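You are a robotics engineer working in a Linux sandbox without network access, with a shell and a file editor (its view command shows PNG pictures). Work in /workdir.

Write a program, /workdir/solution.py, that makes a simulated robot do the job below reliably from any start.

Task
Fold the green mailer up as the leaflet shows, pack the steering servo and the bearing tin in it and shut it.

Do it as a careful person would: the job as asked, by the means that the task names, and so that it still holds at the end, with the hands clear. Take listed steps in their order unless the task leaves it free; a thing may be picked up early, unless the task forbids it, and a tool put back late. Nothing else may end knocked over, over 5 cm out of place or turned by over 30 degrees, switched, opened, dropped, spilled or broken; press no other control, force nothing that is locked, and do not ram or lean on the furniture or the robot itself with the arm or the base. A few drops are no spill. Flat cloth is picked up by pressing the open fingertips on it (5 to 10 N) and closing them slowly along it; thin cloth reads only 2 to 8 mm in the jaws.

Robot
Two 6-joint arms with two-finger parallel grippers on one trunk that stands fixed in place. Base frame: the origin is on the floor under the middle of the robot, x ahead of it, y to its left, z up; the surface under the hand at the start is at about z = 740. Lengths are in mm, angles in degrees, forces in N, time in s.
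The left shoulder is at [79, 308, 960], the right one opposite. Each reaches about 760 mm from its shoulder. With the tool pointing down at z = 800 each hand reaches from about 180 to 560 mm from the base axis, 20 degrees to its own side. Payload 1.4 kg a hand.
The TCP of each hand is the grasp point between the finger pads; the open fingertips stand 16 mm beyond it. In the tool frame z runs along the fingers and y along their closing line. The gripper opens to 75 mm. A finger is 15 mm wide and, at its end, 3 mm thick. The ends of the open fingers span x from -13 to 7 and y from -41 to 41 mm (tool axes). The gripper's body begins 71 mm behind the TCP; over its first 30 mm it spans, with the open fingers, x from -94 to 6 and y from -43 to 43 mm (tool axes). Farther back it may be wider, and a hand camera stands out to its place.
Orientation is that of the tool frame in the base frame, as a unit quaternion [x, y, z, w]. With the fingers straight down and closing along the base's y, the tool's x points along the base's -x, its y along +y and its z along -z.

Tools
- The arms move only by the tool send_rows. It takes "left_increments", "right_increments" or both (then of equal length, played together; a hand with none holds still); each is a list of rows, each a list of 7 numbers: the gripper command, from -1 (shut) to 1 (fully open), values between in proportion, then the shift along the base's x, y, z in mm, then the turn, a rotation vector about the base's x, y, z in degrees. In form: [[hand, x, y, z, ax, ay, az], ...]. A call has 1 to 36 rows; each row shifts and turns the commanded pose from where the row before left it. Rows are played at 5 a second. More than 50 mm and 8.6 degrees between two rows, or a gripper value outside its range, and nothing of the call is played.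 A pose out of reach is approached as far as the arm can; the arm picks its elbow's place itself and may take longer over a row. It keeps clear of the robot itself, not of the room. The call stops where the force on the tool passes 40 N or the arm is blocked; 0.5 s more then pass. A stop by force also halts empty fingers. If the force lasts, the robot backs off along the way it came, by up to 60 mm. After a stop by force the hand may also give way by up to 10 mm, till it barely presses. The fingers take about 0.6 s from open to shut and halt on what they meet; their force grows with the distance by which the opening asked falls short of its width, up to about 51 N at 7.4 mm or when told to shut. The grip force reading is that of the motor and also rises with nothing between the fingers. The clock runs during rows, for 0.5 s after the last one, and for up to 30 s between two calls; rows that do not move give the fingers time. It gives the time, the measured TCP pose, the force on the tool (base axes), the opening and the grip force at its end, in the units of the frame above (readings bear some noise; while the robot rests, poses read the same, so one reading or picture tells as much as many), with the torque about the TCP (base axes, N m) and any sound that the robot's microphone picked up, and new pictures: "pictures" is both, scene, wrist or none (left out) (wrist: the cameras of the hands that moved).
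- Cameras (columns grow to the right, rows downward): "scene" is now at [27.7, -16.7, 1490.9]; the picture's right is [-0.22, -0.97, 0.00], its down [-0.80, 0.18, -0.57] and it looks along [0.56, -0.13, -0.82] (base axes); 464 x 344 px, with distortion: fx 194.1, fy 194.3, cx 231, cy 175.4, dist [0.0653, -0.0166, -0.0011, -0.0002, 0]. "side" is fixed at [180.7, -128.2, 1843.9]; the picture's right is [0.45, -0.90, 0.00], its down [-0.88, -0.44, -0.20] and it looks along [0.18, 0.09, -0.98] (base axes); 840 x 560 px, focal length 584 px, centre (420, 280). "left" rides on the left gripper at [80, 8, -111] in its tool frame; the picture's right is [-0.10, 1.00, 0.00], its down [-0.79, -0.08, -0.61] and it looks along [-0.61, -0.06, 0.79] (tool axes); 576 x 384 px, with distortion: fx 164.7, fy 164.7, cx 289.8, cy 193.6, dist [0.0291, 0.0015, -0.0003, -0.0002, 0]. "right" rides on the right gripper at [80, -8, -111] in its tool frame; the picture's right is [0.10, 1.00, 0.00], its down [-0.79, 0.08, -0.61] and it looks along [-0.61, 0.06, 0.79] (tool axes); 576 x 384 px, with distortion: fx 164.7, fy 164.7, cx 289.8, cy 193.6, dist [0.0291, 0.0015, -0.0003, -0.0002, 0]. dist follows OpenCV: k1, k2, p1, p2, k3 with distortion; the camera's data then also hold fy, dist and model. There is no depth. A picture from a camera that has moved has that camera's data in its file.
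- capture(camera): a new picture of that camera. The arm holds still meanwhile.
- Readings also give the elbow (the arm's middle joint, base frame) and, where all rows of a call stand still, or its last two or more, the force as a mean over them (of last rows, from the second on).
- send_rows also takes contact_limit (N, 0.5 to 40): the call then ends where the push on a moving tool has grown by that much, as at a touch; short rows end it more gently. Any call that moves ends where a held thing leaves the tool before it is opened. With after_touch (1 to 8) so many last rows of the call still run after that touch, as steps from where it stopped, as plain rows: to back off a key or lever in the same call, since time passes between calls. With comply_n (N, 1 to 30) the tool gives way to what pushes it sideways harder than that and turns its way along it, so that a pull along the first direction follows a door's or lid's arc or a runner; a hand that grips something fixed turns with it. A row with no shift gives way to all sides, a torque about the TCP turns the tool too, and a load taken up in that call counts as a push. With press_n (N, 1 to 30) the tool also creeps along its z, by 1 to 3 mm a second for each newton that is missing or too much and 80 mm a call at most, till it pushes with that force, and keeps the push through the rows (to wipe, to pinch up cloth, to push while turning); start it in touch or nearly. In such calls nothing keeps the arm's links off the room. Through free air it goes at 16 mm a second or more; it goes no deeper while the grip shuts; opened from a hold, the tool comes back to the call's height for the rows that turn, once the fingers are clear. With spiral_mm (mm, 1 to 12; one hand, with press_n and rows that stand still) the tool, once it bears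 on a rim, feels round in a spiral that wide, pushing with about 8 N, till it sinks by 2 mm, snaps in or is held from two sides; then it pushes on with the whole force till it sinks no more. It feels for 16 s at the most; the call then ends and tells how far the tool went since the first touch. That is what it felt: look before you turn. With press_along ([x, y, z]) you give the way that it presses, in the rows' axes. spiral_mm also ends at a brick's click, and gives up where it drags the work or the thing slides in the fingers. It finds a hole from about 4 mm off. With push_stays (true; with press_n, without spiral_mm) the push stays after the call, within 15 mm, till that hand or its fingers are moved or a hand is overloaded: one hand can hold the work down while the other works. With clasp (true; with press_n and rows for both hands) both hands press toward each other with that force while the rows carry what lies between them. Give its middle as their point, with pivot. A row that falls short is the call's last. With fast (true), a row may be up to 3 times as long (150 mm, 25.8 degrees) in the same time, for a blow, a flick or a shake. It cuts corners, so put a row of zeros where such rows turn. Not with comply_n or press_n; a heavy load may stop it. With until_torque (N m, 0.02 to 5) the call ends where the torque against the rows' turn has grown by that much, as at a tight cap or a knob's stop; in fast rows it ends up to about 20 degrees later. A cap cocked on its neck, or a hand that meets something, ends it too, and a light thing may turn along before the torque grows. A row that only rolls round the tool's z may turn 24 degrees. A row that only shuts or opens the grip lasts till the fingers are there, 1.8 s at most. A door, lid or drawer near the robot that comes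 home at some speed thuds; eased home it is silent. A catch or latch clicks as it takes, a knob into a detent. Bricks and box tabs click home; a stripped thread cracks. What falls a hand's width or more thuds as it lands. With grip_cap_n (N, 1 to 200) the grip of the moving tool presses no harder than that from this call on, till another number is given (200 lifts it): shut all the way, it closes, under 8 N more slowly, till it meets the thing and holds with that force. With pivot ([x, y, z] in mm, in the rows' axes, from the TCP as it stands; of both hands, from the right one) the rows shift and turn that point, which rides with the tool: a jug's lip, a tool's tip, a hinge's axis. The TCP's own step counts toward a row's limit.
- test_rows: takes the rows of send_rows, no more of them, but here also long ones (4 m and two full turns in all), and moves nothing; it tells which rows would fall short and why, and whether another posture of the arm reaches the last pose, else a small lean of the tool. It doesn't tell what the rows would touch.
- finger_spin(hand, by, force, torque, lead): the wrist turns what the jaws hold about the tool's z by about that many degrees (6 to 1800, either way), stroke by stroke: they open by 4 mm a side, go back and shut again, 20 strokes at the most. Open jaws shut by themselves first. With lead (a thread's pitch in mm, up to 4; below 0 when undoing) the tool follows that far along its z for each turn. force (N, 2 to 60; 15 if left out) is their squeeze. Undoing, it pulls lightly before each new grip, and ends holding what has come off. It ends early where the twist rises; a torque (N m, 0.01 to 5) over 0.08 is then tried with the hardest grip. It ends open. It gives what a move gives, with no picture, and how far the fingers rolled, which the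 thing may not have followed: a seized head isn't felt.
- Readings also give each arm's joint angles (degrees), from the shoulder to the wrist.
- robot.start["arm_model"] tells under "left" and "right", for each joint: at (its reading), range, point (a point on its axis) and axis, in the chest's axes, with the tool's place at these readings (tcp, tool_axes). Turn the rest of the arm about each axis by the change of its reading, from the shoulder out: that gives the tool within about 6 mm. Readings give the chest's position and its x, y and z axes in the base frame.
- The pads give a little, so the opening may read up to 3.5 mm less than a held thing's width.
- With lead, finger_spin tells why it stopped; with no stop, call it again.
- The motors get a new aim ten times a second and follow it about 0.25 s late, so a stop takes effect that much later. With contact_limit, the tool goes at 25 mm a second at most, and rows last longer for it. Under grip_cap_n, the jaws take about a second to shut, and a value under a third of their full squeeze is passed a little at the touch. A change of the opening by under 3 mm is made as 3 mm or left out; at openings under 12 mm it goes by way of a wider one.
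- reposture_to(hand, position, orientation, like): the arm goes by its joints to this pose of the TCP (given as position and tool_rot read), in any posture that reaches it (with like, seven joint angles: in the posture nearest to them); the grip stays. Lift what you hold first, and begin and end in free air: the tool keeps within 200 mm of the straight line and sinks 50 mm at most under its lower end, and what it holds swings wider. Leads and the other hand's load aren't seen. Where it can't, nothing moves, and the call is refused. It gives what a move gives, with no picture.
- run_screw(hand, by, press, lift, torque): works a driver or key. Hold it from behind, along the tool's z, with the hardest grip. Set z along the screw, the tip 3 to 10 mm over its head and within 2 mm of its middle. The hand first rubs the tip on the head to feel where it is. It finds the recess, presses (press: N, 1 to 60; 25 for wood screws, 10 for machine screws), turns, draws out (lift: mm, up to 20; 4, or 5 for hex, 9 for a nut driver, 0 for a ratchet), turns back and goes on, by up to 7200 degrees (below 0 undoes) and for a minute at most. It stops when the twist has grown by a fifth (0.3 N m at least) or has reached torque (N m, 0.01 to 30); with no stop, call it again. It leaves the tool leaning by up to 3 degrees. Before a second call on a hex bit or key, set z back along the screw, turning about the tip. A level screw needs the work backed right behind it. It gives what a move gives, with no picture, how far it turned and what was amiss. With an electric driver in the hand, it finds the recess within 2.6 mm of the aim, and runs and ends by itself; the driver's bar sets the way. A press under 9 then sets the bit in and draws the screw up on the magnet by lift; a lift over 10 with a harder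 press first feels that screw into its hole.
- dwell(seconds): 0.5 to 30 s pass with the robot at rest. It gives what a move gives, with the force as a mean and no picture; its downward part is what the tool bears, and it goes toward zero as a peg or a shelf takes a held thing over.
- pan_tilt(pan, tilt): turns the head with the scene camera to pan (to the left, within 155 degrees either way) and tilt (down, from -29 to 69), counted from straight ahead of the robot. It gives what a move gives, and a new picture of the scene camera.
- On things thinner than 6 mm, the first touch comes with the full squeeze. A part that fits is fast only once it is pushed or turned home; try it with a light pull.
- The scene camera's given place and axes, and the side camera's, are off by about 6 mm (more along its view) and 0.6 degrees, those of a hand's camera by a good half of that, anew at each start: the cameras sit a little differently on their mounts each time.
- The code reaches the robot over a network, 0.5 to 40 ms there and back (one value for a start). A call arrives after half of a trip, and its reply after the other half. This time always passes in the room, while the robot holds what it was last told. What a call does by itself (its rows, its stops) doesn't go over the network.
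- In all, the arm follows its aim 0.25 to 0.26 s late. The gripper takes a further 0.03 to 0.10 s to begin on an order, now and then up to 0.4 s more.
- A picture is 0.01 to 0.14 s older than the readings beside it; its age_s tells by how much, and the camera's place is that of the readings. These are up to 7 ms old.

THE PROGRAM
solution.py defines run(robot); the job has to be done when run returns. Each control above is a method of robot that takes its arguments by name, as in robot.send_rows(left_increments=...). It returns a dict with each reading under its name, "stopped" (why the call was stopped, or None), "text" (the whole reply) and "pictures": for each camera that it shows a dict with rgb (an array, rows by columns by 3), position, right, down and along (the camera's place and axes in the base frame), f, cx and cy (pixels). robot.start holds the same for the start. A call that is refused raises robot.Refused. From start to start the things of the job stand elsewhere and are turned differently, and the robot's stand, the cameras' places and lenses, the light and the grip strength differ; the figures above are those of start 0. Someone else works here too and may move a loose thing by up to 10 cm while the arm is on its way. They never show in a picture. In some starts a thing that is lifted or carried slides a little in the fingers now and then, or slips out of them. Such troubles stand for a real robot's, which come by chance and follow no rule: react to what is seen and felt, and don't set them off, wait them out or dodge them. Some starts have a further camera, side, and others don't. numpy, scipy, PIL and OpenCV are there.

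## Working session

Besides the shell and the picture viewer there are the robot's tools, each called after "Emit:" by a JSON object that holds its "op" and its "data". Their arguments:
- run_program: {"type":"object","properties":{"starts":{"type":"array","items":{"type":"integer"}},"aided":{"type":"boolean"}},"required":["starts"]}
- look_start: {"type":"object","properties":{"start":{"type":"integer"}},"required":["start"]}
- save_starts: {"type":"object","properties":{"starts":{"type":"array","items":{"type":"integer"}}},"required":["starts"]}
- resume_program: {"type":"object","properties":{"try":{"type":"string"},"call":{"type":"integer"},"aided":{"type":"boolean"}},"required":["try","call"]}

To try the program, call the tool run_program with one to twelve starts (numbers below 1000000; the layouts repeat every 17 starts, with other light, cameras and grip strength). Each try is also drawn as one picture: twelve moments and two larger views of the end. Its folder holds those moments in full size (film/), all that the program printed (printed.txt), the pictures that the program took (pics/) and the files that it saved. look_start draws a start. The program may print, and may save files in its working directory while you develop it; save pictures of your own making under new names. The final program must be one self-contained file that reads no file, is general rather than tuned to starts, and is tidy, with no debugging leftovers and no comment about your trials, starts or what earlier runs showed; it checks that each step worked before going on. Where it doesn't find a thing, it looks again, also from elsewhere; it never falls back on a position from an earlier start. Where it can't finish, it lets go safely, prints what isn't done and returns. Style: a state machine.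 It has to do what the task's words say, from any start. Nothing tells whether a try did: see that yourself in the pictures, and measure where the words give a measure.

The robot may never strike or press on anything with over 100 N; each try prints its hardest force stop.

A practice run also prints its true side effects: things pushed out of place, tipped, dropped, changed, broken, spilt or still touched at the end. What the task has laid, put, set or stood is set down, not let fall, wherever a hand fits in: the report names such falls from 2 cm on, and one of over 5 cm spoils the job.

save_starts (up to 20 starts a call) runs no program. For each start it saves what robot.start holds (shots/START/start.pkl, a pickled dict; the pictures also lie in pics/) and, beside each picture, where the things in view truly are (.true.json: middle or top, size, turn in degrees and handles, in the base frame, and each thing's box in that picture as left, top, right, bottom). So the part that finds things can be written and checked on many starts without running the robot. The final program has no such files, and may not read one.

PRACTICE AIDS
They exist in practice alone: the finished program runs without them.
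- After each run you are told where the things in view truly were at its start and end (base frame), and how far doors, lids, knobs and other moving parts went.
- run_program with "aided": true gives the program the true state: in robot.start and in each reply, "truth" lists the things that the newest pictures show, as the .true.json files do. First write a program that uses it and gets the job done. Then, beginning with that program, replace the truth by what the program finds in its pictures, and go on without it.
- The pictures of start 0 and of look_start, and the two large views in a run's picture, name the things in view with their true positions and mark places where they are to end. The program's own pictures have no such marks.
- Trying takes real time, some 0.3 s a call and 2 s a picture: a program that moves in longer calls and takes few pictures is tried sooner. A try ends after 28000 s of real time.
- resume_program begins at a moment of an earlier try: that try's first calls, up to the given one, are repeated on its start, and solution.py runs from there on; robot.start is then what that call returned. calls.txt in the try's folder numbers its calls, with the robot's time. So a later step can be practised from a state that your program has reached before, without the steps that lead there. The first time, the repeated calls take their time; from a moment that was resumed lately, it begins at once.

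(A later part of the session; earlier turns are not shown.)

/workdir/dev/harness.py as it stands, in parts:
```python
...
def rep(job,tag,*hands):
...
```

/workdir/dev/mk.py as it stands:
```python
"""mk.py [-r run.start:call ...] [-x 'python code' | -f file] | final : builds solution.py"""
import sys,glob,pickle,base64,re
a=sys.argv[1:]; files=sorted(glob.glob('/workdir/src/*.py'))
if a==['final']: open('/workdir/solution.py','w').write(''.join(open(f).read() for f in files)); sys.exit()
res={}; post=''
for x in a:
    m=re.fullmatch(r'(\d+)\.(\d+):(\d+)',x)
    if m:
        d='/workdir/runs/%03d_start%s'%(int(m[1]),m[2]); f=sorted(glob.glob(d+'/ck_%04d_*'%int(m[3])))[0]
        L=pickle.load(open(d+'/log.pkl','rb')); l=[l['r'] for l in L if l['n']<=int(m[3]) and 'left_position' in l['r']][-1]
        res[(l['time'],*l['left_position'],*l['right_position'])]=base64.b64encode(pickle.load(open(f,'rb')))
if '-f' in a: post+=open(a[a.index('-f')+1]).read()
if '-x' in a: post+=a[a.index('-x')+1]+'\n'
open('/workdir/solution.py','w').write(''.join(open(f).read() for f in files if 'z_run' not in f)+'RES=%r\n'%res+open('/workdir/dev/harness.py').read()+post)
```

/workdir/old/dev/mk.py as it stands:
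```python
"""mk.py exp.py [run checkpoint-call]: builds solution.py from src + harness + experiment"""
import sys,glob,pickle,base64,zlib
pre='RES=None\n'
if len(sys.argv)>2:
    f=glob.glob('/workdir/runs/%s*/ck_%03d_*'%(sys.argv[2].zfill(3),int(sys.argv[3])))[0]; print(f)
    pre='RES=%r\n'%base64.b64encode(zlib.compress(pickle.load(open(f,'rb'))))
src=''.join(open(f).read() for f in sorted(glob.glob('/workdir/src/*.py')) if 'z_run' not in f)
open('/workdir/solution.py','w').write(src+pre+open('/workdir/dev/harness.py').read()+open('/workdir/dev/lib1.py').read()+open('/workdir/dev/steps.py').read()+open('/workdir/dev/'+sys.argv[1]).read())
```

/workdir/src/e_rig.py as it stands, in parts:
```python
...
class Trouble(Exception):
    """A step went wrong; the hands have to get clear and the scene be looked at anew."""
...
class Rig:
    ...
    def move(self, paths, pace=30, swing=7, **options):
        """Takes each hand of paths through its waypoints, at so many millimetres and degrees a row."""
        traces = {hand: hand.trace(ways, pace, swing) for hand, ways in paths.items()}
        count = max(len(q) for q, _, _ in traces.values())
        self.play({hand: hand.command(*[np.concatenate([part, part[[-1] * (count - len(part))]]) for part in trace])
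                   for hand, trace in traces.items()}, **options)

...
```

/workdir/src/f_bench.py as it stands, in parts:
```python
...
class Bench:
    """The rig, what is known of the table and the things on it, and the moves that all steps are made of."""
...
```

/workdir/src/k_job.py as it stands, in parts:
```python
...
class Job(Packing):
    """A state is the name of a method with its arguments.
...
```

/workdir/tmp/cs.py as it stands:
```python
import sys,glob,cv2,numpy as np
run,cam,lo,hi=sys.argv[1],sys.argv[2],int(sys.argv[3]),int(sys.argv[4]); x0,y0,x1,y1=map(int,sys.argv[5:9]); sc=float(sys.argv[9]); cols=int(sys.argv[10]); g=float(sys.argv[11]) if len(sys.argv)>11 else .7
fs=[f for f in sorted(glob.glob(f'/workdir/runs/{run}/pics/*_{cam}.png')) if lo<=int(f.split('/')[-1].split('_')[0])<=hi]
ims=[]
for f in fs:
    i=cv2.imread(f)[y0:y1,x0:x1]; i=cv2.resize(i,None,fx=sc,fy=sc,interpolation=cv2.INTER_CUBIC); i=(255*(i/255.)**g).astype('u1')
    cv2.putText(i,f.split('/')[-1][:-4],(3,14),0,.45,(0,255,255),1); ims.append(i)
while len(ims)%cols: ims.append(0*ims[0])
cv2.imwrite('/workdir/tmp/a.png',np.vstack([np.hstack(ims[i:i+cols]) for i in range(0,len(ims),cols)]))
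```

Emit:
{"op": "run_program", "data": {"starts": [8007,8006], "aided": true}}

```text
start 8007: the program ran to its end; ended at 1190 s after 575 calls; force stops 0; side effects: none; picture: runs/145_start8007/film.png
truly, at the start (base frame, mm): green mailer middle [383.0, -140.0, 741.0], turned -120.0 degrees; steering servo middle [473.0, 240.0, 750.0], turned -125.0 degrees; green mailer inside top [386.0, -142.0, 743.0], turned -120.0 degrees; bearing tin middle [466.0, -376.0, 748.0], turned -86.0 degrees; green mailer left front ear middle [367.0, -3.0, 741.0], turned to -0.0 degrees (shut 90.0, open 0.0); green mailer left wall top middle [459.0, -7.0, 741.0], turned to 0.0 degrees (shut 90.0, open 0.0); green mailer left inner wall middle [475.0, 21.0, 741.0], turned to 0.0 degrees (shut 90.0, open 0.0); green mailer left outer wall middle [443.0, -35.0, 741.0], turned to -0.0 degrees (shut 90.0, open 0.0); green mailer front wall middle [310.0, -98.0, 741.0], turned to 0.0 degrees (shut 90.0, open 0.0); green mailer right inner wall middle [290.0, -301.0, 741.0], turned to 0.0 degrees (shut 90.0, open 0.0); green mailer left back ear middle [509.0, -84.0, 741.0], turned to 0.0 degrees (shut 90.0, open 0.0); green mailer right wall top middle [306.0, -273.0, 741.0], turned to 0.0 degrees (shut 90.0, open 0.0); green mailer right front ear middle [256.0, -195.0, 741.0], turned to -0.0 degrees (shut 90.0, open 0.0); green mailer back wall middle [455.0, -182.0, 741.0], turned to -0.0 degrees (shut 90.0, open 0.0); green mailer right outer wall middle [323.0, -244.0, 741.0], turned to -0.0 degrees (shut 90.0, open 0.0); green mailer right back ear middle [399.0, -277.0, 741.0], turned to 0.0 degrees (shut 90.0, open 0.0)
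truly, at the end (base frame, mm): green mailer middle [400.0, 10.0, 741.0], turned -99.0 degrees; steering servo middle [408.0, 34.0, 753.0], turned 171.0 degrees; green mailer inside top [404.0, 9.0, 743.0], turned -99.0 degrees; bearing tin middle [391.0, -18.0, 751.0], turned -157.0 degrees; green mailer left front ear middle [385.0, 101.0, 770.0], turned to 89.5 degrees (shut 90.0, open 0.0); green mailer left wall top middle [415.0, 96.0, 801.0], turned to 83.9 degrees (shut 90.0, open 0.0); green mailer right wall top middle [386.0, -77.0, 801.0], turned to 81.4 degrees (shut 90.0, open 0.0); green mailer left outer wall middle [415.0, 100.0, 771.0], turned to 89.6 degrees (shut 90.0, open 0.0); green mailer right front ear middle [356.0, -72.0, 770.0], turned to 89.5 degrees (shut 90.0, open 0.0); green mailer left inner wall middle [414.0, 93.0, 772.0], turned to 95.3 degrees (shut 90.0, open 0.0); green mailer right outer wall middle [385.0, -80.0, 771.0], turned to 89.6 degrees (shut 90.0, open 0.0); green mailer left lid wing middle [414.0, 86.0, 777.0], turned to 95.1 degrees (shut 90.0, open 0.0); green mailer right inner wall middle [387.0, -73.0, 773.0], turned to 97.9 degrees (shut 90.0, open 0.0); green mailer right lid wing middle [389.0, -67.0, 777.0], turned to 94.7 degrees (shut 90.0, open 0.0); green mailer right back ear middle [415.0, -81.0, 769.0], turned to 89.5 degrees (shut 90.0, open 0.0)
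truly, parts that move: green mailer left front ear turns from 90 (shut) to 0 (open) degrees: -0 at the start, -18.9 to 142.8 on the way, 89.5 at the end; green mailer left wall top turns from 90 (shut) to 0 (open) degrees: 0 at the start, 0 to 99.1 on the way, 83.9 at the end; green mailer left inner wall turns from 90 (shut) to 0 (open) degrees: 0 at the start, 0 to 108.2 on the way, 95.3 at the end; green mailer left outer wall turns from 90 (shut) to 0 (open) degrees: -0 at the start, -0 to 90.4 on the way, 89.6 at the end; green mailer front wall turns from 90 (shut) to 0 (open) degrees: 0 at the start, 0 to 143.1 on the way, 89.3 at the end; green mailer right inner wall turns from 90 (shut) to 0 (open) degrees: 0 at the start, -0.5 to 112 on the way, 97.9 at the end; green mailer left back ear turns from 90 (shut) to 0 (open) degrees: 0 at the start, -0.6 to 139.4 on the way, 89.5 at the end; green mailer right wall top turns from 90 (shut) to 0 (open) degrees: 0 at the start, -6.6 to 90.7 on the way, 81.4 at the end
575 END done

start 8006: the program ran to its end; ended at 1221 s after 572 calls; force stops 0; side effects: none; picture: runs/145_start8006/film.png
truly, at the start (base frame, mm): green mailer middle [246.0, -22.0, 741.0], turned -122.0 degrees; steering servo middle [349.0, 315.0, 750.0], turned -114.0 degrees; green mailer inside top [249.0, -24.0, 743.0], turned -122.0 degrees; bearing tin middle [337.0, -327.0, 748.0], turned -58.0 degrees; green mailer left wall top middle [328.0, 108.0, 741.0], turned to 0.0 degrees (shut 90.0, open 0.0); green mailer left outer wall middle [310.0, 80.0, 741.0], turned to -0.0 degrees (shut 90.0, open 0.0); green mailer left inner wall middle [345.0, 135.0, 741.0], turned to 0.0 degrees (shut 90.0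, open 0.0); green mailer left front ear middle [236.0, 116.0, 741.0], turned to -0.0 degrees (shut 90.0, open 0.0); green mailer left back ear middle [375.0, 28.0, 741.0], turned to 0.0 degrees (shut 90.0, open 0.0); green mailer back wall middle [317.0, -67.0, 741.0], turned to -0.0 degrees (shut 90.0, open 0.0); green mailer right back ear middle [256.0, -160.0, 741.0], turned to 0.0 degrees (shut 90.0, open 0.0); green mailer lid middle [386.0, -110.0, 741.0], turned to -0.0 degrees (shut 90.0, open 0.0); green mailer right lid wing middle [332.0, -196.0, 741.0], turned to 0.0 degrees (shut 90.0, open 0.0); green mailer front wall middle [176.0, 23.0, 741.0], turned to 0.0 degrees (shut 90.0, open 0.0); green mailer right outer wall middle [182.0, -124.0, 741.0], turned to -0.0 degrees (shut 90.0, open 0.0); green mailer tuck flap middle [452.0, -152.0, 741.0], turned to -0.0 degrees (shut 90.0, open 0.0)
truly, at the end (base frame, mm): green mailer middle [406.0, 6.0, 741.0], turned -99.0 degrees; steering servo middle [418.0, 32.0, 753.0], turned 173.0 degrees; bearing tin middle [393.0, -19.0, 751.0], turned -115.0 degrees; orange phase lead middle [603.0, -459.0, 750.0]; green mailer left front ear middle [389.0, 97.0, 770.0], turned to 89.5 degrees (shut 90.0, open 0.0); green mailer right wall top middle [392.0, -81.0, 801.0], turned to 79.2 degrees (shut 90.0, open 0.0); green mailer left wall top middle [419.0, 93.0, 801.0], turned to 83.9 degrees (shut 90.0, open 0.0); blue phase lead middle [604.0, 417.0, 750.0]; yellow phase lead middle [603.0, 507.0, 750.0]; green mailer right outer wall middle [392.0, -84.0, 771.0], turned to 89.6 degrees (shut 90.0, open 0.0); green mailer left outer wall middle [419.0, 96.0, 771.0], turned to 89.6 degrees (shut 90.0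, open 0.0); green mailer left inner wall middle [418.0, 89.0, 772.0], turned to 95.4 degrees (shut 90.0, open 0.0); green mailer right inner wall middle [393.0, -77.0, 773.0], turned to 100.0 degrees (shut 90.0, open 0.0); green mailer right lid wing middle [395.0, -71.0, 777.0], turned to 94.3 degrees (shut 90.0, open 0.0); second lead board middle [628.0, -459.0, 743.0], turned -90.0 degrees
truly, parts that move: green mailer left wall top turns from 90 (shut) to 0 (open) degrees: 0 at the start, -0.1 to 99 on the way, 83.9 at the end; green mailer left outer wall turns from 90 (shut) to 0 (open) degrees: -0 at the start, -0 to 90.4 on the way, 89.6 at the end; green mailer left inner wall turns from 90 (shut) to 0 (open) degrees: 0 at the start, -0.1 to 106 on the way, 95.4 at the end; green mailer left front ear turns from 90 (shut) to 0 (open) degrees: -0 at the start, -15.8 to 145 on the way, 89.5 at the end; green mailer left back ear turns from 90 (shut) to 0 (open) degrees: 0 at the start, -0.6 to 140.8 on the way, 89.5 at the end; green mailer back wall turns from 90 (shut) to 0 (open) degrees: -0 at the start, -0 to 91.3 on the way, 91.1 at the end; green mailer right back ear turns from 90 (shut) to 0 (open) degrees: 0 at the start, -10.6 to 138.2 on the way, 89.5 at the end; green mailer lid turns from 90 (shut) to 0 (open) degrees: -0 at the start, -0.9 to 91.4 on the way, 91.4 at the end
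572 END done
```

```bash
cd /workdir; for s in 8007 8006; do echo == $s; sed -n '/crack_tuck/,$p' runs/145_start$s/log.txt | cut -c1-200; done
```

```text
== 8007
477 crack_tuck
     (400,-3) -91 e(1,0) -0.3  tuck=37(+2)
495 shut
      499 fork_tuck:32  R(43,18,203) e(-1,0,1) r(-0,0,0) F(-0,6,1) w31 front=90 lid=5 (399,-3) -91 t0
      502 fork_tuck:36  R(45,1,184) e(1,-2,0) r(-1,-0,-0) F(1,4,3) w23 back=91 lid=10 tuck=51 (399,-3) -91 t0
      504 fork_tuck:36  R(46,-8,175) e(2,-2,0) r(-1,0,-0) F(1,2,4) w23 lid=12 tuck=62 (399,-3) -91 t0
      506 fork_tuck:36  R(45,-10,166) e(1,-3,-0) r(-1,-0,-0) F(0,2,4) w23 tuck=73 (399,-3) -91 t0
      508 fork_tuck:36  R(45,-10,158) e(1,-3,0) r(-0,0,-0) F(1,-0,7) w23 tuck=84 (399,-3) -91 t0
      510 fork_tuck:36  R(57,-21,114) e(13,-16,-36) r(-6,-4,-1) F(1,1,2) w23 lid=7 tuck=52 (405,-4) -88 t0
  !! 510 shut: the tuck flap hasn't followed the fingers
510 recover
     (405,-5) -89 e(-0,0) -0.8 
519 shut
      523 fork_tuck:32  R(42,-1,193) e(-2,-1,3) r(0,0,0) F(1,0,2) w31 (405,-4) -88 t0
      527 fork_tuck:36  R(45,-7,175) e(1,1,2) r(0,-0,-0) F(-1,4,1) w23 lid=12 tuck=61 (405,-4) -88 t0
      529 fork_tuck:36  R(45,-13,166) e(1,0,1) r(-0,-0,-0) F(-0,3,2) w23 lid=14 tuck=70 (405,-4) -88 t0
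      531 fork_tuck:36  R(45,-16,158) e(1,-1,1) r(-0,-0,-0) F(-1,3,2) w23 lid=16 tuck=79 (405,-4) -88 t0
      533 fork_tuck:36  R(45,-13,150) e(1,-0,-1) r(0,-0,-0) F(2,-1,6) w24 tuck=92 (405,-4) -88 t0
      535 fork_tuck:36  R(45,-12,143) e(1,-1,-2) r(-0,-0,-0) F(1,0,6) w24 tuck=102 (405,-4) -88 t0
      538 pinch_tuck:12  L(-28,20,167) e(1,-1,5) r(0,-0,-1) F(-1,1,2) w60 (405,-4) -88 t0
      542 pinch_tuck:15  L(-31,18,143) e(-2,-1,-3) r(-0,1,0) F(0,-0,2) w60 (405,-4) -88 t0
      545 pinch_tuck:22  L(-30,15,139) e(-1,-5,-2) r(-1,1,1) F(-0,-0,4) w58 tuck=105 (405,-5) -89 t0
      547 pinch_tuck:22  L(-30,15,137) e(-1,-3,-0) r(-1,1,0) F(-1,-1,5) w50 tuck=110 (406,-5) -89 t0
      549 pinch_tuck:22  L(-30,18,134) e(-1,1,0) r(-0,1,1) F(0,1,5) w38 tuck=124 (404,-5) -89 t0
      551 lower_lid:10  L(-30,5,124) e(-1,1,-1) r(0,0,0) F(1,4,3) w38 lid=26 tuck=126 (404,-5) -89 t0
      553 lower_lid:10  L(-30,-18,102) e(-1,-1,5) r(0,-0,0) F(0,1,3) w40 lid=44 tuck=130 (397,-5) -88 t0
      555 lower_lid:10  L(-29,-24,81) e(0,-1,3) r(0,-1,-0) F(-1,-0,6) w40 lid=61 tuck=132 (397,-5) -88 t0
      557 lower_lid:16  L(-28,-23,81) e(1,-1,2) r(1,-0,-0) F(-0,-1,6) w40 (398,-5) -88 t0
      559 lower_lid:16  L(-28,-24,79) e(1,-2,1) r(0,-0,-0) F(0,0,6) w40 lid=65 (398,-5) -88 t0
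      561 lower_lid:16  L(-30,-28,72) e(-1,-5,-6) r(-0,0,-0) F(1,1,5) w41 lid=73 tuck=127 (397,-2) -88 t0
      563 press_lid:8  R(44,-17,83) e(3,-13,-10) r(-3,-2,0) F(0,1,3) w0 lid=77 (397,-1) -88 t0
      565 press_lid:14  L(-147,-20,108) e(-1,6,4) r(2,-0,1) F(2,0,-3) w56 lid=72 tuck=102 (400,10) -99 t0
      567 press_lid:17  R(40,-16,65) e(-1,-4,-3) r(-1,-0,0) F(2,0,12) w0 lid=91 tuck=88 (400,10) -99 t0
     (401,10) -100 e(1,1) -0.8 
  !! 575 The mailer is folded, packed and shut.
575 END done
== 8006
499 crack_tuck
     (404,-1) -92 e(-1,1) -0.1  lid=4(+0) tuck=37(+2)
519 shut
      523 fork_tuck:32  R(45,21,206) e(1,-0,3) r(2,1,-1) F(-0,6,1) w31 front=90 (402,2) -91 t0
      527 fork_tuck:36  R(47,4,186) e(3,-1,0) r(2,1,-1) F(1,4,3) w23 back=91 lid=8 tuck=52 (402,2) -91 t0
      529 fork_tuck:36  R(46,-3,177) e(2,-0,1) r(2,1,-1) F(-0,3,2) w23 lid=10 tuck=61 (402,2) -91 t0
      531 fork_tuck:36  R(46,-4,169) e(2,0,1) r(2,1,-1) F(0,3,4) w23 tuck=72 (402,2) -91 t0
      533 fork_tuck:36  R(46,-4,164) e(2,1,4) r(2,2,-1) F(1,-0,6) w23 tuck=78 (402,2) -91 t0
      535 fork_tuck:36  R(46,0,151) e(2,3,-0) r(3,2,-1) F(3,0,8) w24 tuck=102 (402,2) -91 t0
      538 pinch_tuck:12  L(-27,37,169) e(2,2,2) r(1,0,-0) F(-1,5,0) w60 (402,2) -91 t0
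      545 pinch_tuck:15  L(-28,31,149) e(1,-1,-2) r(0,0,-0) F(1,4,0) w60 (402,2) -91 t0
      548 pinch_tuck:22  L(-26,26,148) e(3,-5,2) r(-1,-1,-0) F(-0,2,4) w56 (403,1) -91 t0
      550 pinch_tuck:22  L(-27,23,144) e(2,-6,2) r(-1,-0,-0) F(1,3,4) w49 tuck=107 (403,1) -91 t0
      552 pinch_tuck:22  L(-27,24,140) e(2,-3,1) r(-1,-1,-0) F(1,4,3) w37 lid=12 tuck=121 (402,1) -91 t0
      554 lower_lid:10  L(-27,1,125) e(2,-3,1) r(-0,-1,-1) F(-0,3,4) w37 lid=30 (402,1) -91 t0
      556 lower_lid:10  L(-26,-19,101) e(3,-2,4) r(-0,-1,-1) F(0,1,3) w39 lid=50 (402,1) -90 t0
      558 lower_lid:10  L(-26,-27,77) e(3,-4,-1) r(-1,-0,-1) F(-1,-1,5) w40 lid=70 tuck=118 (403,0) -90 t0
      560 press_lid:8  R(43,-10,88) e(2,-6,-5) r(0,0,-1) F(1,2,4) w0 lid=72 tuck=116 (404,0) -91 t0
      562 press_lid:14  L(-147,-11,110) e(-0,16,6) r(4,0,1) F(1,1,-3) w56 lid=70 tuck=103 (406,6) -99 t0
      564 press_lid:17  R(39,-11,65) e(-2,1,-3) r(2,1,-1) F(1,1,10) w0 lid=91 tuck=88 (406,6) -99 t0
     (408,4) -99 e(-0,1) 0.3 
  !! 572 The mailer is folded, packed and shut.
572 END done
```

```bash
cd /workdir; grep -h "shut:\|crack_front:\|Gave" runs/129_*/printed.txt | cut -c1-70 | sort | uniq -c; grep -h '!!' runs/123_*/log.txt runs/130_*/log.txt| sed 's/.*!! [0-9]* //' | cut -c1-70 | sort | uniq -c; python3 tmp/cs.py 144_start8006 scene 530 800 150 100 300 230 2.2 4 .6
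```

```text
      1 Gave up at the step recover. Not done: folding the box, packing the st
      1 crack_front: stopped in row 14 (left hand): the force on the tool pass
     12 The mailer is folded, packed and shut.
      1 pack: the bearing tin isn't where it was seen
      1 pack: the mailer has moved
      1 shut: the tuck flap hasn't followed the fingers
```

View /workdir/tmp/a.png

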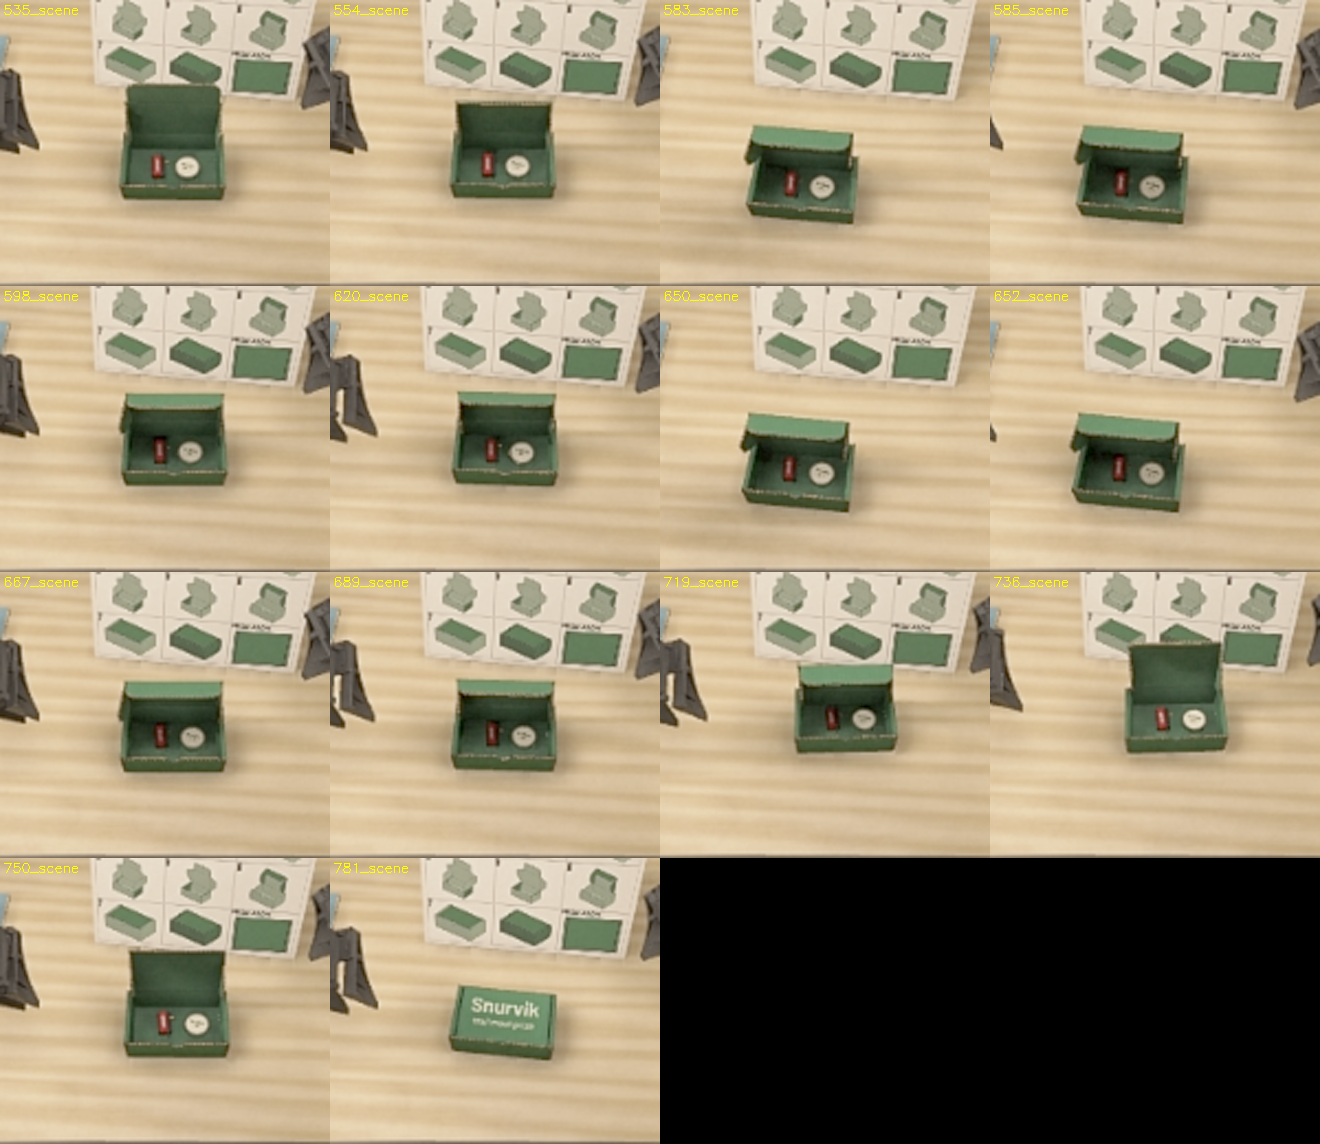

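```bash
cd /workdir; sed -n 1,75p src/b_card.py; grep -n "def rep" -A16 dev/*.py | cut -c1-260
```

```text
# ------------------------------------------------------------------ the mailer
# Its own frame: x along the base to the right, y toward the lid, z up from the table.

CARD = 3.0  # its thickness


def mirrored(half):
    return half + [(-x, y) for x, y in reversed(half)]


def build_panels():
    """name: (parent, point on the crease, crease axis, outline in the flat blank)"""
    corner = [(52.5 + 22 * np.cos(a), 248.5 + 22 * np.sin(a)) for a in np.radians([0, 22, 45, 68, 90])]
    notch = [(10.5, -113), (9.1, -107.8), (5.2, -103.9)]
    panels = {
        "base": (None, (0, 0), EX, mirrored([(90.7, -54), (90.7, 54)])),
        "front": ("base", (0, -54), -EX, mirrored([(0.1, -102.5)] + notch[::-1] + [(87.4, -113), (87.4, -54)])),
        "back": ("base", (0, 54), EX, mirrored([(87.4, 54), (87.4, 113)])),
        "lid": ("back", (0, 113), EX, mirrored([(79.2, 113), (79.2, 217.5)])),
        "tuck": ("lid", (0, 217.5), EX, mirrored([(74.5, 217.5)] + corner)),
    }
    ear = [(87.4, 57), (133, 57), (137, 61), (137, 96), (112, 110), (87.4, 111)]
    wing = [(79.2, 116), (90, 118), (102, 125.5), (115, 139), (129, 160), (129, 193), (79.2, 210.5)]
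    for s, side in ((1, "R"), (-1, "L")):
        parts = {
            "outer": ("base", 90.7, [(90.7, -54.5), (149.9, -54.5), (149.9, 54.5), (90.7, 54.5)]),
            "top": ("outer" + side, 149.9, [(149.9, -51), (156.6, -51), (156.6, 51), (149.9, 51)]),
            "inner": ("top" + side, 156.6, [(156.6, -51), (214, -48), (214, 48), (156.6, 51)]),
            "front_ear": ("front", 87.4, [(x, -y) for x, y in reversed(ear)]),
            "back_ear": ("back", 87.4, ear),
            "wing": ("lid", 79.2, wing),
        }
        for name, (parent, x, outline) in parts.items():
            panels[name + side] = (parent, (s * x, 0), -s * EY, [(s * a, b) for a, b in outline[::s]])
    return panels


PANELS = build_panels()
NAMES = list(PANELS)
CREASES = NAMES[1:]
LOCKED = dict(outer=89.6, top=81, inner=99, front_ear=89.5, back_ear=89.5)  # a finished side
CREASE_LENGTHS = dict(front=175, back=175, lid=158, front_ear=54, back_ear=54)


def lineage(name):
    """The creases that lie between the base and a panel."""
    return [] if name == "base" else lineage(PANELS[name][0]) + [name]


def sample_outline(outline, pitch):
    """Points along an outline and the direction of the edge at each."""
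    points, tangents = [], []
    for a, b in zip(outline, outline[1:] + outline[:1]):
        a, b = vec(*a, 0), vec(*b, 0)
        n = max(1, round(norm(b - a) / pitch))
        points += [a + (b - a) * (i + 0.5) / n for i in range(n)]
        tangents += [unit(b - a)] * n
    return np.array(points), np.array(tangents)


def fine_outline(outline):
    """An outline with its long edges divided, so that they can bend in a distorted picture."""
    points = []
    for a, b in zip(outline, outline[1:] + outline[:1]):
        n = int(np.hypot(b[0] - a[0], b[1] - a[1]) // 25) + 1
        points += list(np.linspace(vec(*a, 0), vec(*b, 0), n, endpoint=False))
    return np.array(points)


EDGES = {name: sample_outline(panel[3], 4.0) for name, panel in PANELS.items()}
OUTLINES = {name: fine_outline(panel[3]) for name, panel in PANELS.items()}


class Mailer:
    """Where the mailer lies and how far each crease is folded. Tipped, it rests on its back wall, not its base."""
dev/harness.py:42:def rep(job,tag,*hands):
dev/harness.py-43-    tap=job.rig.robot; m=job.mailer; out=''; last=tap.__dict__.setdefault('last',{})
dev/harness.py-44-    for h in hands:
dev/harness.py-45-        tap.capture(camera=h.hand); tip,tool=h.now()
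dev/harness.py-46-        out+=' %s%s e%s r%s F%s w%.0f'%(h.mark,fmt(m.to_own(tip)),fmt((tip-h.aimed()[0])@m.axes),fmt(to_rotvec(tool@h.aimed()[1].T)@m.axes),fmt(h.force@m.axes),h.width)
dev/harness.py-47-    t=tap.true_mailer()
dev/harness.py-48-    for c in CREASES:
dev/harness.py-49-        if abs(t.angles[c]-last.get(c,0))>1.5: out+=' %s=%.0f'%(ab(c),t.angles[c]); last[c]=t.angles[c]
dev/harness.py-50-    say('     ',tap.n,tag,out,fmt(t.origin[:2]),'%.0f'%t.yaw,'t%.0f'%tap.truth['green mailer']['tilt'])
dev/harness.py-51-STOP=lambda job: False
dev/harness.py-52-TRACE=()
dev/harness.py-53-def install():
dev/harness.py-54-    mod=types.ModuleType('sol'); sys.modules['sol']=mod
dev/harness.py-55-    for c in (Job,Rig,Hand,Mailer,Way,Thing,Table): c.__module__='sol'; setattr(mod,c.__name__,c)
dev/harness.py-56-    obs,spot,conf,go=Bench.observe,Thing.spot,Bench.confirm,Bench.go
dev/harness.py-57-    survey,look=Rig.survey,Rig.look
dev/harness.py-58-    def noted(f,cam):
```

```bash
cd /workdir
cat > tmp/x.py <<'E'
TRACE=('fork_tuck','pinch_tuck','lower_lid','press_lid')
Job.TRIES['shut']=9; Job.TRIES['open_lid']=9
_go=None
def patch(job):
    go=Bench.go
    def go2(self,hand,*w,**o):
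        f=sys._getframe(1); name=f.f_code.co_name
        self.rig.move({hand:w},**o)
        if name in TRACE: rep(self,'%s:%d'%(name[:5],f.f_lineno-f.f_code.co_firstlineno),hand)
        if name=='lower_lid' and self.tries['shut',]<4: raise Trouble('SABOTAGE')
    Bench.go=go2
E
python3 dev/mk.py 145.8006:519 -f tmp/x.py
```

```text
(no output)
```

Emit:
{"op": "resume_program", "data": {"try": "145_start8006", "call": 519, "aided": true}}

```text
start 8006: the program ran to its end; ended at 1474 s after 262 calls; force stops 0; side effects: none; picture: runs/146_start8006/film.png
truly, at the start (base frame, mm): green mailer middle [246.0, -22.0, 741.0], turned -122.0 degrees; steering servo middle [349.0, 315.0, 750.0], turned -114.0 degrees; green mailer inside top [249.0, -24.0, 743.0], turned -122.0 degrees; bearing tin middle [337.0, -327.0, 748.0], turned -58.0 degrees; green mailer left wall top middle [328.0, 108.0, 741.0], turned to 0.0 degrees (shut 90.0, open 0.0); green mailer left outer wall middle [310.0, 80.0, 741.0], turned to -0.0 degrees (shut 90.0, open 0.0); green mailer left inner wall middle [345.0, 135.0, 741.0], turned to 0.0 degrees (shut 90.0, open 0.0); green mailer left front ear middle [236.0, 116.0, 741.0], turned to -0.0 degrees (shut 90.0, open 0.0); green mailer left back ear middle [375.0, 28.0, 741.0], turned to 0.0 degrees (shut 90.0, open 0.0); green mailer back wall middle [317.0, -67.0, 741.0], turned to -0.0 degrees (shut 90.0, open 0.0); green mailer right back ear middle [256.0, -160.0, 741.0], turned to 0.0 degrees (shut 90.0, open 0.0); green mailer lid middle [386.0, -110.0, 741.0], turned to -0.0 degrees (shut 90.0, open 0.0); green mailer right lid wing middle [332.0, -196.0, 741.0], turned to 0.0 degrees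 (shut 90.0, open 0.0); green mailer front wall middle [176.0, 23.0, 741.0], turned to 0.0 degrees (shut 90.0, open 0.0); green mailer right outer wall middle [182.0, -124.0, 741.0], turned to -0.0 degrees (shut 90.0, open 0.0); green mailer tuck flap middle [452.0, -152.0, 741.0], turned to -0.0 degrees (shut 90.0, open 0.0)
truly, at the end (base frame, mm): green mailer middle [278.0, 418.0, 741.0], turned 15.0 degrees; steering servo middle [319.0, 462.0, 753.0], turned -155.0 degrees; green mailer inside top [277.0, 422.0, 743.0], turned 15.0 degrees; bearing tin middle [334.0, 428.0, 751.0], turned -1.0 degrees; green mailer tuck flap middle [273.0, 435.0, 911.0], turned to 68.7 degrees (shut 90.0, open 0.0); green mailer lid middle [266.0, 465.0, 853.0], turned to 6.5 degrees (shut 90.0, open 0.0); green mailer left lid wing middle [196.0, 424.0, 851.0], turned to 94.5 degrees (shut 90.0, open 0.0); green mailer right lid wing middle [347.0, 464.0, 851.0], turned to 93.5 degrees (shut 90.0, open 0.0); green mailer left wall top middle [193.0, 396.0, 801.0], turned to 83.9 degrees (shut 90.0, open 0.0); green mailer back wall middle [264.0, 470.0, 771.0], turned to 89.9 degrees (shut 90.0, open 0.0); green mailer left inner wall middle [197.0, 397.0, 772.0], turned to 95.3 degrees (shut 90.0, open 0.0); green mailer left back ear middle [185.0, 425.0, 770.0], turned to 89.5 degrees (shut 90.0, open 0.0); green mailer left outer wall middle [190.0, 395.0, 771.0], turned to 89.6 degrees (shut 90.0, open 0.0); green mailer right wall top middle [363.0, 440.0, 801.0], turned to 78.7 degrees (shut 90.0, open 0.0); green mailer left front ear middle [201.0, 367.0, 770.0], turned to 89.5 degrees (shut 90.0, open 0.0); green mailer front wall middle [291.0, 366.0, 771.0],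 turned to 89.9 degrees (shut 90.0, open 0.0)
truly, parts that move: green mailer left wall top turns from 90 (shut) to 0 (open) degrees: 0 at the start, -0.1 to 99 on the way, 83.9 at the end; green mailer left outer wall turns from 90 (shut) to 0 (open) degrees: -0 at the start, -0 to 90.4 on the way, 89.6 at the end; green mailer left inner wall turns from 90 (shut) to 0 (open) degrees: 0 at the start, -0.1 to 106 on the way, 95.3 at the end; green mailer left front ear turns from 90 (shut) to 0 (open) degrees: -0 at the start, -15.8 to 145 on the way, 89.5 at the end; green mailer left back ear turns from 90 (shut) to 0 (open) degrees: 0 at the start, -10.6 to 140.8 on the way, 89.5 at the end; green mailer back wall turns from 90 (shut) to 0 (open) degrees: -0 at the start, -0 to 91.3 on the way, 89.9 at the end; green mailer right back ear turns from 90 (shut) to 0 (open) degrees: 0 at the start, -10.6 to 138.2 on the way, 89.5 at the end; green mailer lid turns from 90 (shut) to 0 (open) degrees: -0 at the start, -0.9 to 25.2 on the way, 6.5 at the end
781 END ('give_up', 'recover')
```

```bash
cd /workdir; cut -c1-170 runs/146_*/log.txt | sed 's/^ *//'
```

```text
519 shut
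523 fork_:32  R(45,21,209) e(1,-0,6) r(2,1,-1) F(0,4,1) w31 (402,2) -91 t0
528 fork_:36  R(46,5,186) e(2,-0,0) r(2,0,-0) F(0,4,2) w23 lid=8 tuck=51 (402,2) -91 t0
530 fork_:36  R(46,-1,177) e(2,2,1) r(2,1,-0) F(0,3,4) w23 tuck=62 (402,2) -91 t0
532 fork_:36  R(46,-3,169) e(2,2,1) r(2,1,-1) F(-0,2,4) w23 lid=10 tuck=72 (402,2) -91 t0
534 fork_:36  R(45,-2,163) e(1,2,4) r(2,1,-1) F(1,2,5) w23 tuck=79 (402,2) -91 t0
536 fork_:36  R(45,1,152) e(1,4,1) r(3,2,-1) F(2,-0,7) w24 tuck=100 (402,2) -91 t0
539 pinch:12  L(-27,37,168) e(2,1,1) r(0,-0,-0) F(1,6,1) w60 (402,2) -91 t0
542 pinch:15  L(-29,32,150) e(0,0,-2) r(-0,0,0) F(1,5,2) w60 (402,2) -91 t0
545 pinch:22  L(-28,29,148) e(1,-3,1) r(-1,0,0) F(1,2,4) w57 lid=11 (403,1) -91 t0
547 pinch:22  L(-28,26,143) e(1,-5,0) r(-1,0,0) F(1,1,5) w50 tuck=109 (403,1) -91 t0
549 pinch:22  L(-29,26,134) e(-0,-2,-5) r(-0,0,0) F(-0,2,2) w37 tuck=128 (402,1) -91 t0
551 lower:10  L(-30,5,124) e(-1,1,-0) r(0,-0,-0) F(0,5,3) w38 back=91 lid=25 (401,2) -90 t0
!! 551 shut: SABOTAGE
551 recover
557 observe>stand_by>withdraw in row 14 (left hand): the held thing left the tool; the commanded pose 
(716,39) -90 e(439,-199) -75.5 TILT51 lid=7(+3) tuck=117(+5)
!! 561 inspect: the mailer doesn't look as expected
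561 recover
(716,39) -90 e(365,-289) -103.5  lid=11(-1) tuck=104(+18)
!! 570 inspect: the mailer doesn't look as expected
570 recover
(655,-112) -96 e(358,-522) -113.4  lid=7(+77) tuck=68(+32)
579 press_lid right
581 press:8  R(37,-13,101) e(-4,-2,26) r(1,1,1) F(-0,-3,2) w0 (290,412) 18 t0
!! 581 press_lid: the lid isn't felt where it should be
581 recover
(655,-128) -90 e(358,-538) -107.8  lid=7(+77) tuck=68(+32)
!! 590 inspect: the mailer doesn't look as expected
590 recover
(655,-132) -90 e(362,-543) -106.8  lid=6(+78) tuck=68(+32)
!! 599 inspect: the mailer doesn't look as expected
599 recover
(655,-132) -90 e(362,-543) -106.8  lid=6(+78) tuck=68(+32)
!! 608 inspect: the mailer doesn't look as expected
608 recover
(655,-132) -90 e(365,-545) -105.8  lid=7(+78) tuck=69(+31)
!! 617 inspect: the mailer doesn't look as expected
617 recover
(655,-132) -90 e(365,-545) -105.8  lid=7(+78) tuck=69(+31)
!! 626 inspect: the mailer doesn't look as expected
626 recover
(655,-132) -90 e(365,-545) -105.8  lid=7(+78) tuck=69(+31)
!! 635 inspect: the mailer doesn't look as expected
635 recover
(655,-132) -90 e(365,-545) -105.8  lid=7(+78) tuck=69(+31)
!! 644 inspect: the mailer doesn't look as expected
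644 recover
(655,-132) -90 e(365,-545) -105.8  lid=7(+78) tuck=69(+31)
!! 653 inspect: the mailer doesn't look as expected
653 recover
(655,-132) -90 e(370,-548) -104.8  lid=6(+78) tuck=69(+31)
!! 662 inspect: the mailer doesn't look as expected
662 recover
(655,-132) -90 e(370,-548) -104.8  lid=6(+78) tuck=69(+31)
!! 671 inspect: the mailer doesn't look as expected
671 recover
(655,-132) -90 e(370,-548) -104.8  lid=6(+78) tuck=69(+31)
!! 680 inspect: the mailer doesn't look as expected
680 recover
(655,-132) -90 e(370,-548) -104.8  lid=6(+78) tuck=69(+31)
!! 689 inspect: the mailer doesn't look as expected
689 recover
(655,-132) -90 e(370,-548) -104.8  lid=6(+78) tuck=69(+31)
!! 698 inspect: the mailer doesn't look as expected
698 recover
(655,-132) -90 e(370,-548) -104.8  lid=6(+78) tuck=69(+31)
!! 707 inspect: the mailer doesn't look as expected
707 recover
(655,-132) -90 e(370,-548) -104.8  lid=6(+78) tuck=69(+31)
!! 716 inspect: the mailer doesn't look as expected
716 recover
(655,-132) -90 e(370,-548) -104.8  lid=6(+78) tuck=69(+31)
!! 725 inspect: the mailer doesn't look as expected
725 recover
(655,-132) -90 e(370,-548) -104.8  lid=6(+78) tuck=69(+31)
!! 734 inspect: the mailer doesn't look as expected
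734 recover
(655,-132) -90 e(370,-548) -104.8  lid=6(+78) tuck=69(+31)
!! 743 inspect: the mailer doesn't look as expected
743 recover
(655,-132) -90 e(370,-548) -104.8  lid=6(+78) tuck=69(+31)
!! 752 inspect: the mailer doesn't look as expected
752 recover
(655,-132) -90 e(370,-548) -104.8  lid=6(+78) tuck=69(+31)
!! 761 inspect: the mailer doesn't look as expected
761 recover
(655,-132) -90 e(370,-548) -104.8  lid=6(+78) tuck=69(+31)
!! 770 inspect: the mailer doesn't look as expected
770 recover
(655,-132) -90 e(370,-548) -104.8  lid=6(+78) tuck=69(+31)
!! 779 inspect: the mailer doesn't look as expected
779 recover
!! 781 Gave up at the step recover. Not done: shutting the lid.
781 END ('give_up', 'recover')
```

```bash
cd /workdir
sed -n 57,260p src/f_bench.py
```

```text
    def clearance(self, hand, ways):
        """How near the hand comes, along these waypoints, to the card, the robot and what stands at the back."""
        try:
            middles, radii = hand.balls(*hand.trace(ways, 20, 7)[:2])
        except Trouble:
            return -np.inf
        other, (x, y, z) = self.other(hand), middles.T
        their_middles, their_radii = other.balls(other.aim[None], vec(other.opening))
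        gaps = [(norm(middles[:, None] - their_middles, axis=2) - their_radii).min(1) - 15, z - TABLE + 15,
                np.hypot(np.maximum(x - STAND, 0), np.maximum(z - STAND_TOP, 0))]
        if self.mailer:
            gaps.append(cKDTree(self.mailer.cloud()).query(middles)[0])
            gaps.append(np.maximum(self.table.far + LEAFLET_SLOPE * (z - TABLE) - x, abs(y) - 260))
        return (np.min(gaps, 0) - radii).min()

    def route(self, hand, before, first, last, after):
        """Waypoints from first to last, straight or by the least detour that keeps clear, between other waypoints."""
        best = (-np.inf, [*before, first, last, *after])
        for rank, detour in enumerate(DETOURS):
            middle = [hand.eased(way.tip + detour, way.tool, way.opening) for way in (first, last)] if rank else []
            ways = [*before, first, *middle, last, *after]
            score = min(self.clearance(hand, ways), 25) - rank
            if score > best[0]:
                best = score, ways
            if best[0] >= 24 - rank:
                break
        return best[1]

    def withdraw(self, goals):
        """Draws each hand back along its fingers, then out to its side, then to its goal."""
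        paths = {}
        for hand, goal in goals.items():
            tip, tool = hand.aimed()
            clear = tip - tool[:, 2] * np.clip((TABLE + 80 - tip[2]) / max(-tool[2, 2], 0.1), 0, 130)
            clear[0] = max(clear[0], STAND + 55)
            aside = vec(min(clear[0], 400), goal.tip[1], max(clear[2], goal.tip[2] - 30))
            first, last = hand.eased(clear, tool), hand.eased(aside, tool)
            paths[hand] = self.route(hand, [Way(push=RELAXED)], first, last, [goal, Way(rows=2)])
        self.rig.move(paths, pace=40, grip_cap_n=FULL_GRIP)

    def park(self, *hands):
        """Takes hands out of the scene camera's view of the table."""
        self.withdraw({hand: Way(vec(240, 440 * hand.side, TABLE + 210), posture(hand.side, 0, 0, 0))
                       for hand in hands})

    def stand_by(self, *hands):
        """Takes hands to where their cameras see all of the mailer, and no wall edge-on for both."""
        m, goals = self.mailer, {}
        for hand in hands:
            out = 230 + 70 * max(0, hand.side * m.axes[1, 1]) + max(0, hand.side * m.origin[1])
            ahead, lean = (80, (35, 12, 42)) if hand is self.right and m.axes[0, 1] > 0.7 else (-20, (25, 15, 0))
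            spot = vec(np.clip(m.origin[0], 355, 420) + ahead, hand.side * out, TABLE + 130)
            goals[hand] = hand.eased(spot, posture(hand.side, *lean))
        self.withdraw(goals)

    def observe(self, *hands):
        """Finds the mailer's place and creases anew. Gives the scene camera's view."""
        self.stand_by(*hands)
        m, views = self.mailer, [self.rig.survey()] + [self.rig.look(hand) for hand in hands]
        fixed = [name + hand.mark for hand in self.locked for name in LOCKED] + ["front", "back"] * bool(self.locked)
        changed = {name: angle for name, angle in self.last_seen.items() if abs(angle - m.angles[name]) > 3}
        doubtful = [name for name in CREASES if name not in fixed and (self.upset or name in changed)]
        as_before = m.copy(**{name: changed[name] for name in doubtful if name in changed})
        found = recognise([m, as_before] if changed else [m], views, doubtful, fixed)
        if share_seen(found, views) < 0.93 and found.angles["front"] > 45 and not self.locked:
            rocked = [Mailer(m.origin, m.yaw, {**m.angles, "back": back}, not m.tipped) for back in (15, 30)]
            found = recognise(rocked, views, ["back"], fixed)
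        if share_seen(found, views) < 0.93:
            raise Trouble("the mailer doesn't look as expected")
        self.mailer, self.last_seen, self.upset = found, dict(found.angles), False
        return views[0]

    def confirm(self, hand):
        """Checks with a hand's camera that the mailer still lies where it was seen.

        The same finding again, after all cameras have had a new look, is this camera's own error."""
        views = [self.rig.look(hand)]
        found = search_place(self.mailer, views)
        better = agreement(found, views) > 1.07 * agreement(self.mailer, views) + 500
        if better and found.gap(self.mailer) > 10 and not (self.alarm and found.gap(self.alarm) < 10):
            self.alarm = found
            raise Trouble("the mailer has moved")

    def approach(self, hand, tip, tool, opening):
        """Turns the hand where it stands, then brings it in."""
        first, last = hand.eased(hand.aimed()[0], tool, opening), hand.eased(tip, tool)
        self.go(hand, *self.route(hand, [], first, last, [Way(rows=2)]), pace=40)

    def descend(self, hand, tip, tool, run_up):
        """Comes down from above and along the fingers to a place just short of a touch."""
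        self.go(hand, Way(tip - run_up * tool[:, 2], tool), Way(tip, rows=4), Way(rows=1))
        self.rig.settle([hand])

    def press(self, hand, spot, tool, force, check=True):
        """Holds the card down at a spot with shut fingers."""
        self.approach(hand, spot + 85 * EZ, tool, 0)
        if check:
            self.confirm(hand)
        self.go(hand, Way(spot + 8 * EZ, tool, rows=5), Way(rows=1))
        self.rig.settle([hand], 2.5)
        self.go(hand, Way(spot, rows=2), Way(push=-force * EZ), Way(rows=1))

    def lift_off(self, hand, height):
        """Ends a press and draws the hand back along its fingers."""
        tip, tool = hand.aimed()
        back = [tip + 5 * EZ + tool[:, 2] * rise / tool[2, 2] for rise in (3, height - 5)]
        self.go(hand, Way(push=RELAXED, rows=4), Way(back[0], rows=2), hand.eased(back[1], tool))

    def grip_front(self, hand, x, depth, tool, opening=40, upright=False, cap=FULL_GRIP, check=True):
        """Takes the front wall by its faces, and sets it upright if asked. Gives the place of the grip."""
        m = self.mailer
        spot = m.point("front", x, depth - 113, CARD / 2)
        above = spot - (depth + 14) * tool[:, 2]
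        self.approach(hand, vec(*(above - 25 * tool[:, 2])[:2], TABLE + 100), tool, opening)
        if check:
            self.confirm(hand)
        self.descend(hand, above, tool, 25)
        if upright:
            m.angles["front"] = 88
        held = m.point("front", x, depth - 113, CARD / 2)
        self.go(hand, Way(spot, rows=4), Way(held, opening=0, rows=3), Way(rows=3), grip_cap_n=cap)
        self.check_front(hand)
        return held

    def check_front(self, hand):
        if not 1 < hand.width < 9:
            raise Trouble("the front wall isn't in the jaws")

    def release_front(self, hand):
        tip, tool = hand.aimed()
        self.go(hand, Way(push=RELAXED, rows=2), Way(opening=26, rows=3), Way(tip - 40 * tool[:, 2]),
                grip_cap_n=FULL_GRIP)

    def behind(self, crease, angle, panel, x, y, tool, effort=1, gap=0):
        """A waypoint with the shut fingers on a panel's outer face, pushing a crease to that angle."""
        m = self.mailer.copy(**{crease: angle})
        spot, normal, (pivot, axis) = m.point(panel, x, y), m.normal(panel), m.crease(crease)
        tip = spot - normal * (stand_off(tool, normal) + gap)
        tip[2] = max(tip[2], TABLE + 1 + stand_off(tool, EZ))
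        moment = CREASE_LENGTHS[crease.rstrip("RL")] * 1.3 * np.radians(0.45 * angle + 4)
        return Way(tip, tool, push=effort * normal * moment / (np.cross(spot - pivot, normal) @ axis), rows=1)

    def tipping(self, crease, tip, tool, follow):
        """Waypoints, by angle and force, that tip the box about a crease whose panel is held down."""
        pivot, axis = self.mailer.crease(crease)

        def way(angle, force):
            lever = turn(-axis, angle) @ (tip - pivot)
            push = force * unit(np.cross(-axis, lever))
            return Way(pivot + lever, turn(-axis, follow * angle) @ tool, push=push, rows=1)
        return way
```

```bash
cd /workdir; grep -n "def search_place" -A42 src/d_sight.py
```

```text
227:def search_place(mailer, views):
228-    """Shifts and turns the mailer, by ever smaller steps, while it agrees better with the views."""
229-    score = agreement(mailer, views)
230-    for step in (32, 16, 8, 4, 2):
231-        for _ in range(12):
232-            options = [mailer.moved(*(sign * step * e)) for e in np.diag([1, 1, 0.4]) for sign in (1, -1)]
233-            scores = [agreement(option, views) for option in options]
234-            if max(scores) <= score:
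235-                break
236-            mailer, score = options[np.argmax(scores)], max(scores)
237-    return mailer
238-
239-
240-def search_creases(mailer, views, creases):
241-    """Tries these creases at every angle. Each keeps its angle unless another agrees clearly better."""
242-    expected = mailer.angles
243-    for name in creases * 2:
244-        options = [mailer] + [mailer.copy(**{name: angle}) for angle in range(0, 91, 6)]
245-        doubt = 70 if mailer.is_raised(name) else 200
246-        mailer = max(options, key=lambda m: agreement(m, views) - doubt * abs(m.angles[name] - expected[name]) ** 0.5)
247-    return mailer
248-
249-
250-def recognise(guesses, views, doubtful, fixed):
251-    """The mailer as the views show it, from the best of these guesses. Doubtful creases may be at any angle."""
252-    found = [search_place(search_creases(search_place(guess, views), views, doubtful), views) for guess in guesses]
253-    best = found[np.argmax([agreement(mailer, views) - 900 * rank for rank, mailer in enumerate(found)])]
254-    free = [name for name in CREASES if best.is_raised(name) and name not in fixed and "top" not in name]
255-    return track(best, views, free, (8, 6, 4, 3, 3))
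256-
257-
258-def share_seen(mailer, views):
259-    """Of what the views show where the mailer is meant to be, how much is card rather than table."""
260-    masks = [cv2.erode(cover(mailer, view), np.ones((5, 5)))[::2, ::2] > 0 for view in views]
261-    card = sum(view.card[mask].sum() for view, mask in zip(views, masks))
262-    return card / (card + sum(view.wood[mask].sum() for view, mask in zip(views, masks)) + 50)
263-
264-
265-def top_view(view, image, grid):
266-    """The image laid out on a level grid of places."""
267-    return sample(image.astype(np.float32), np.where(view.shows(grid, 0)[..., None], view.project(grid), -9))
268-
269-
```

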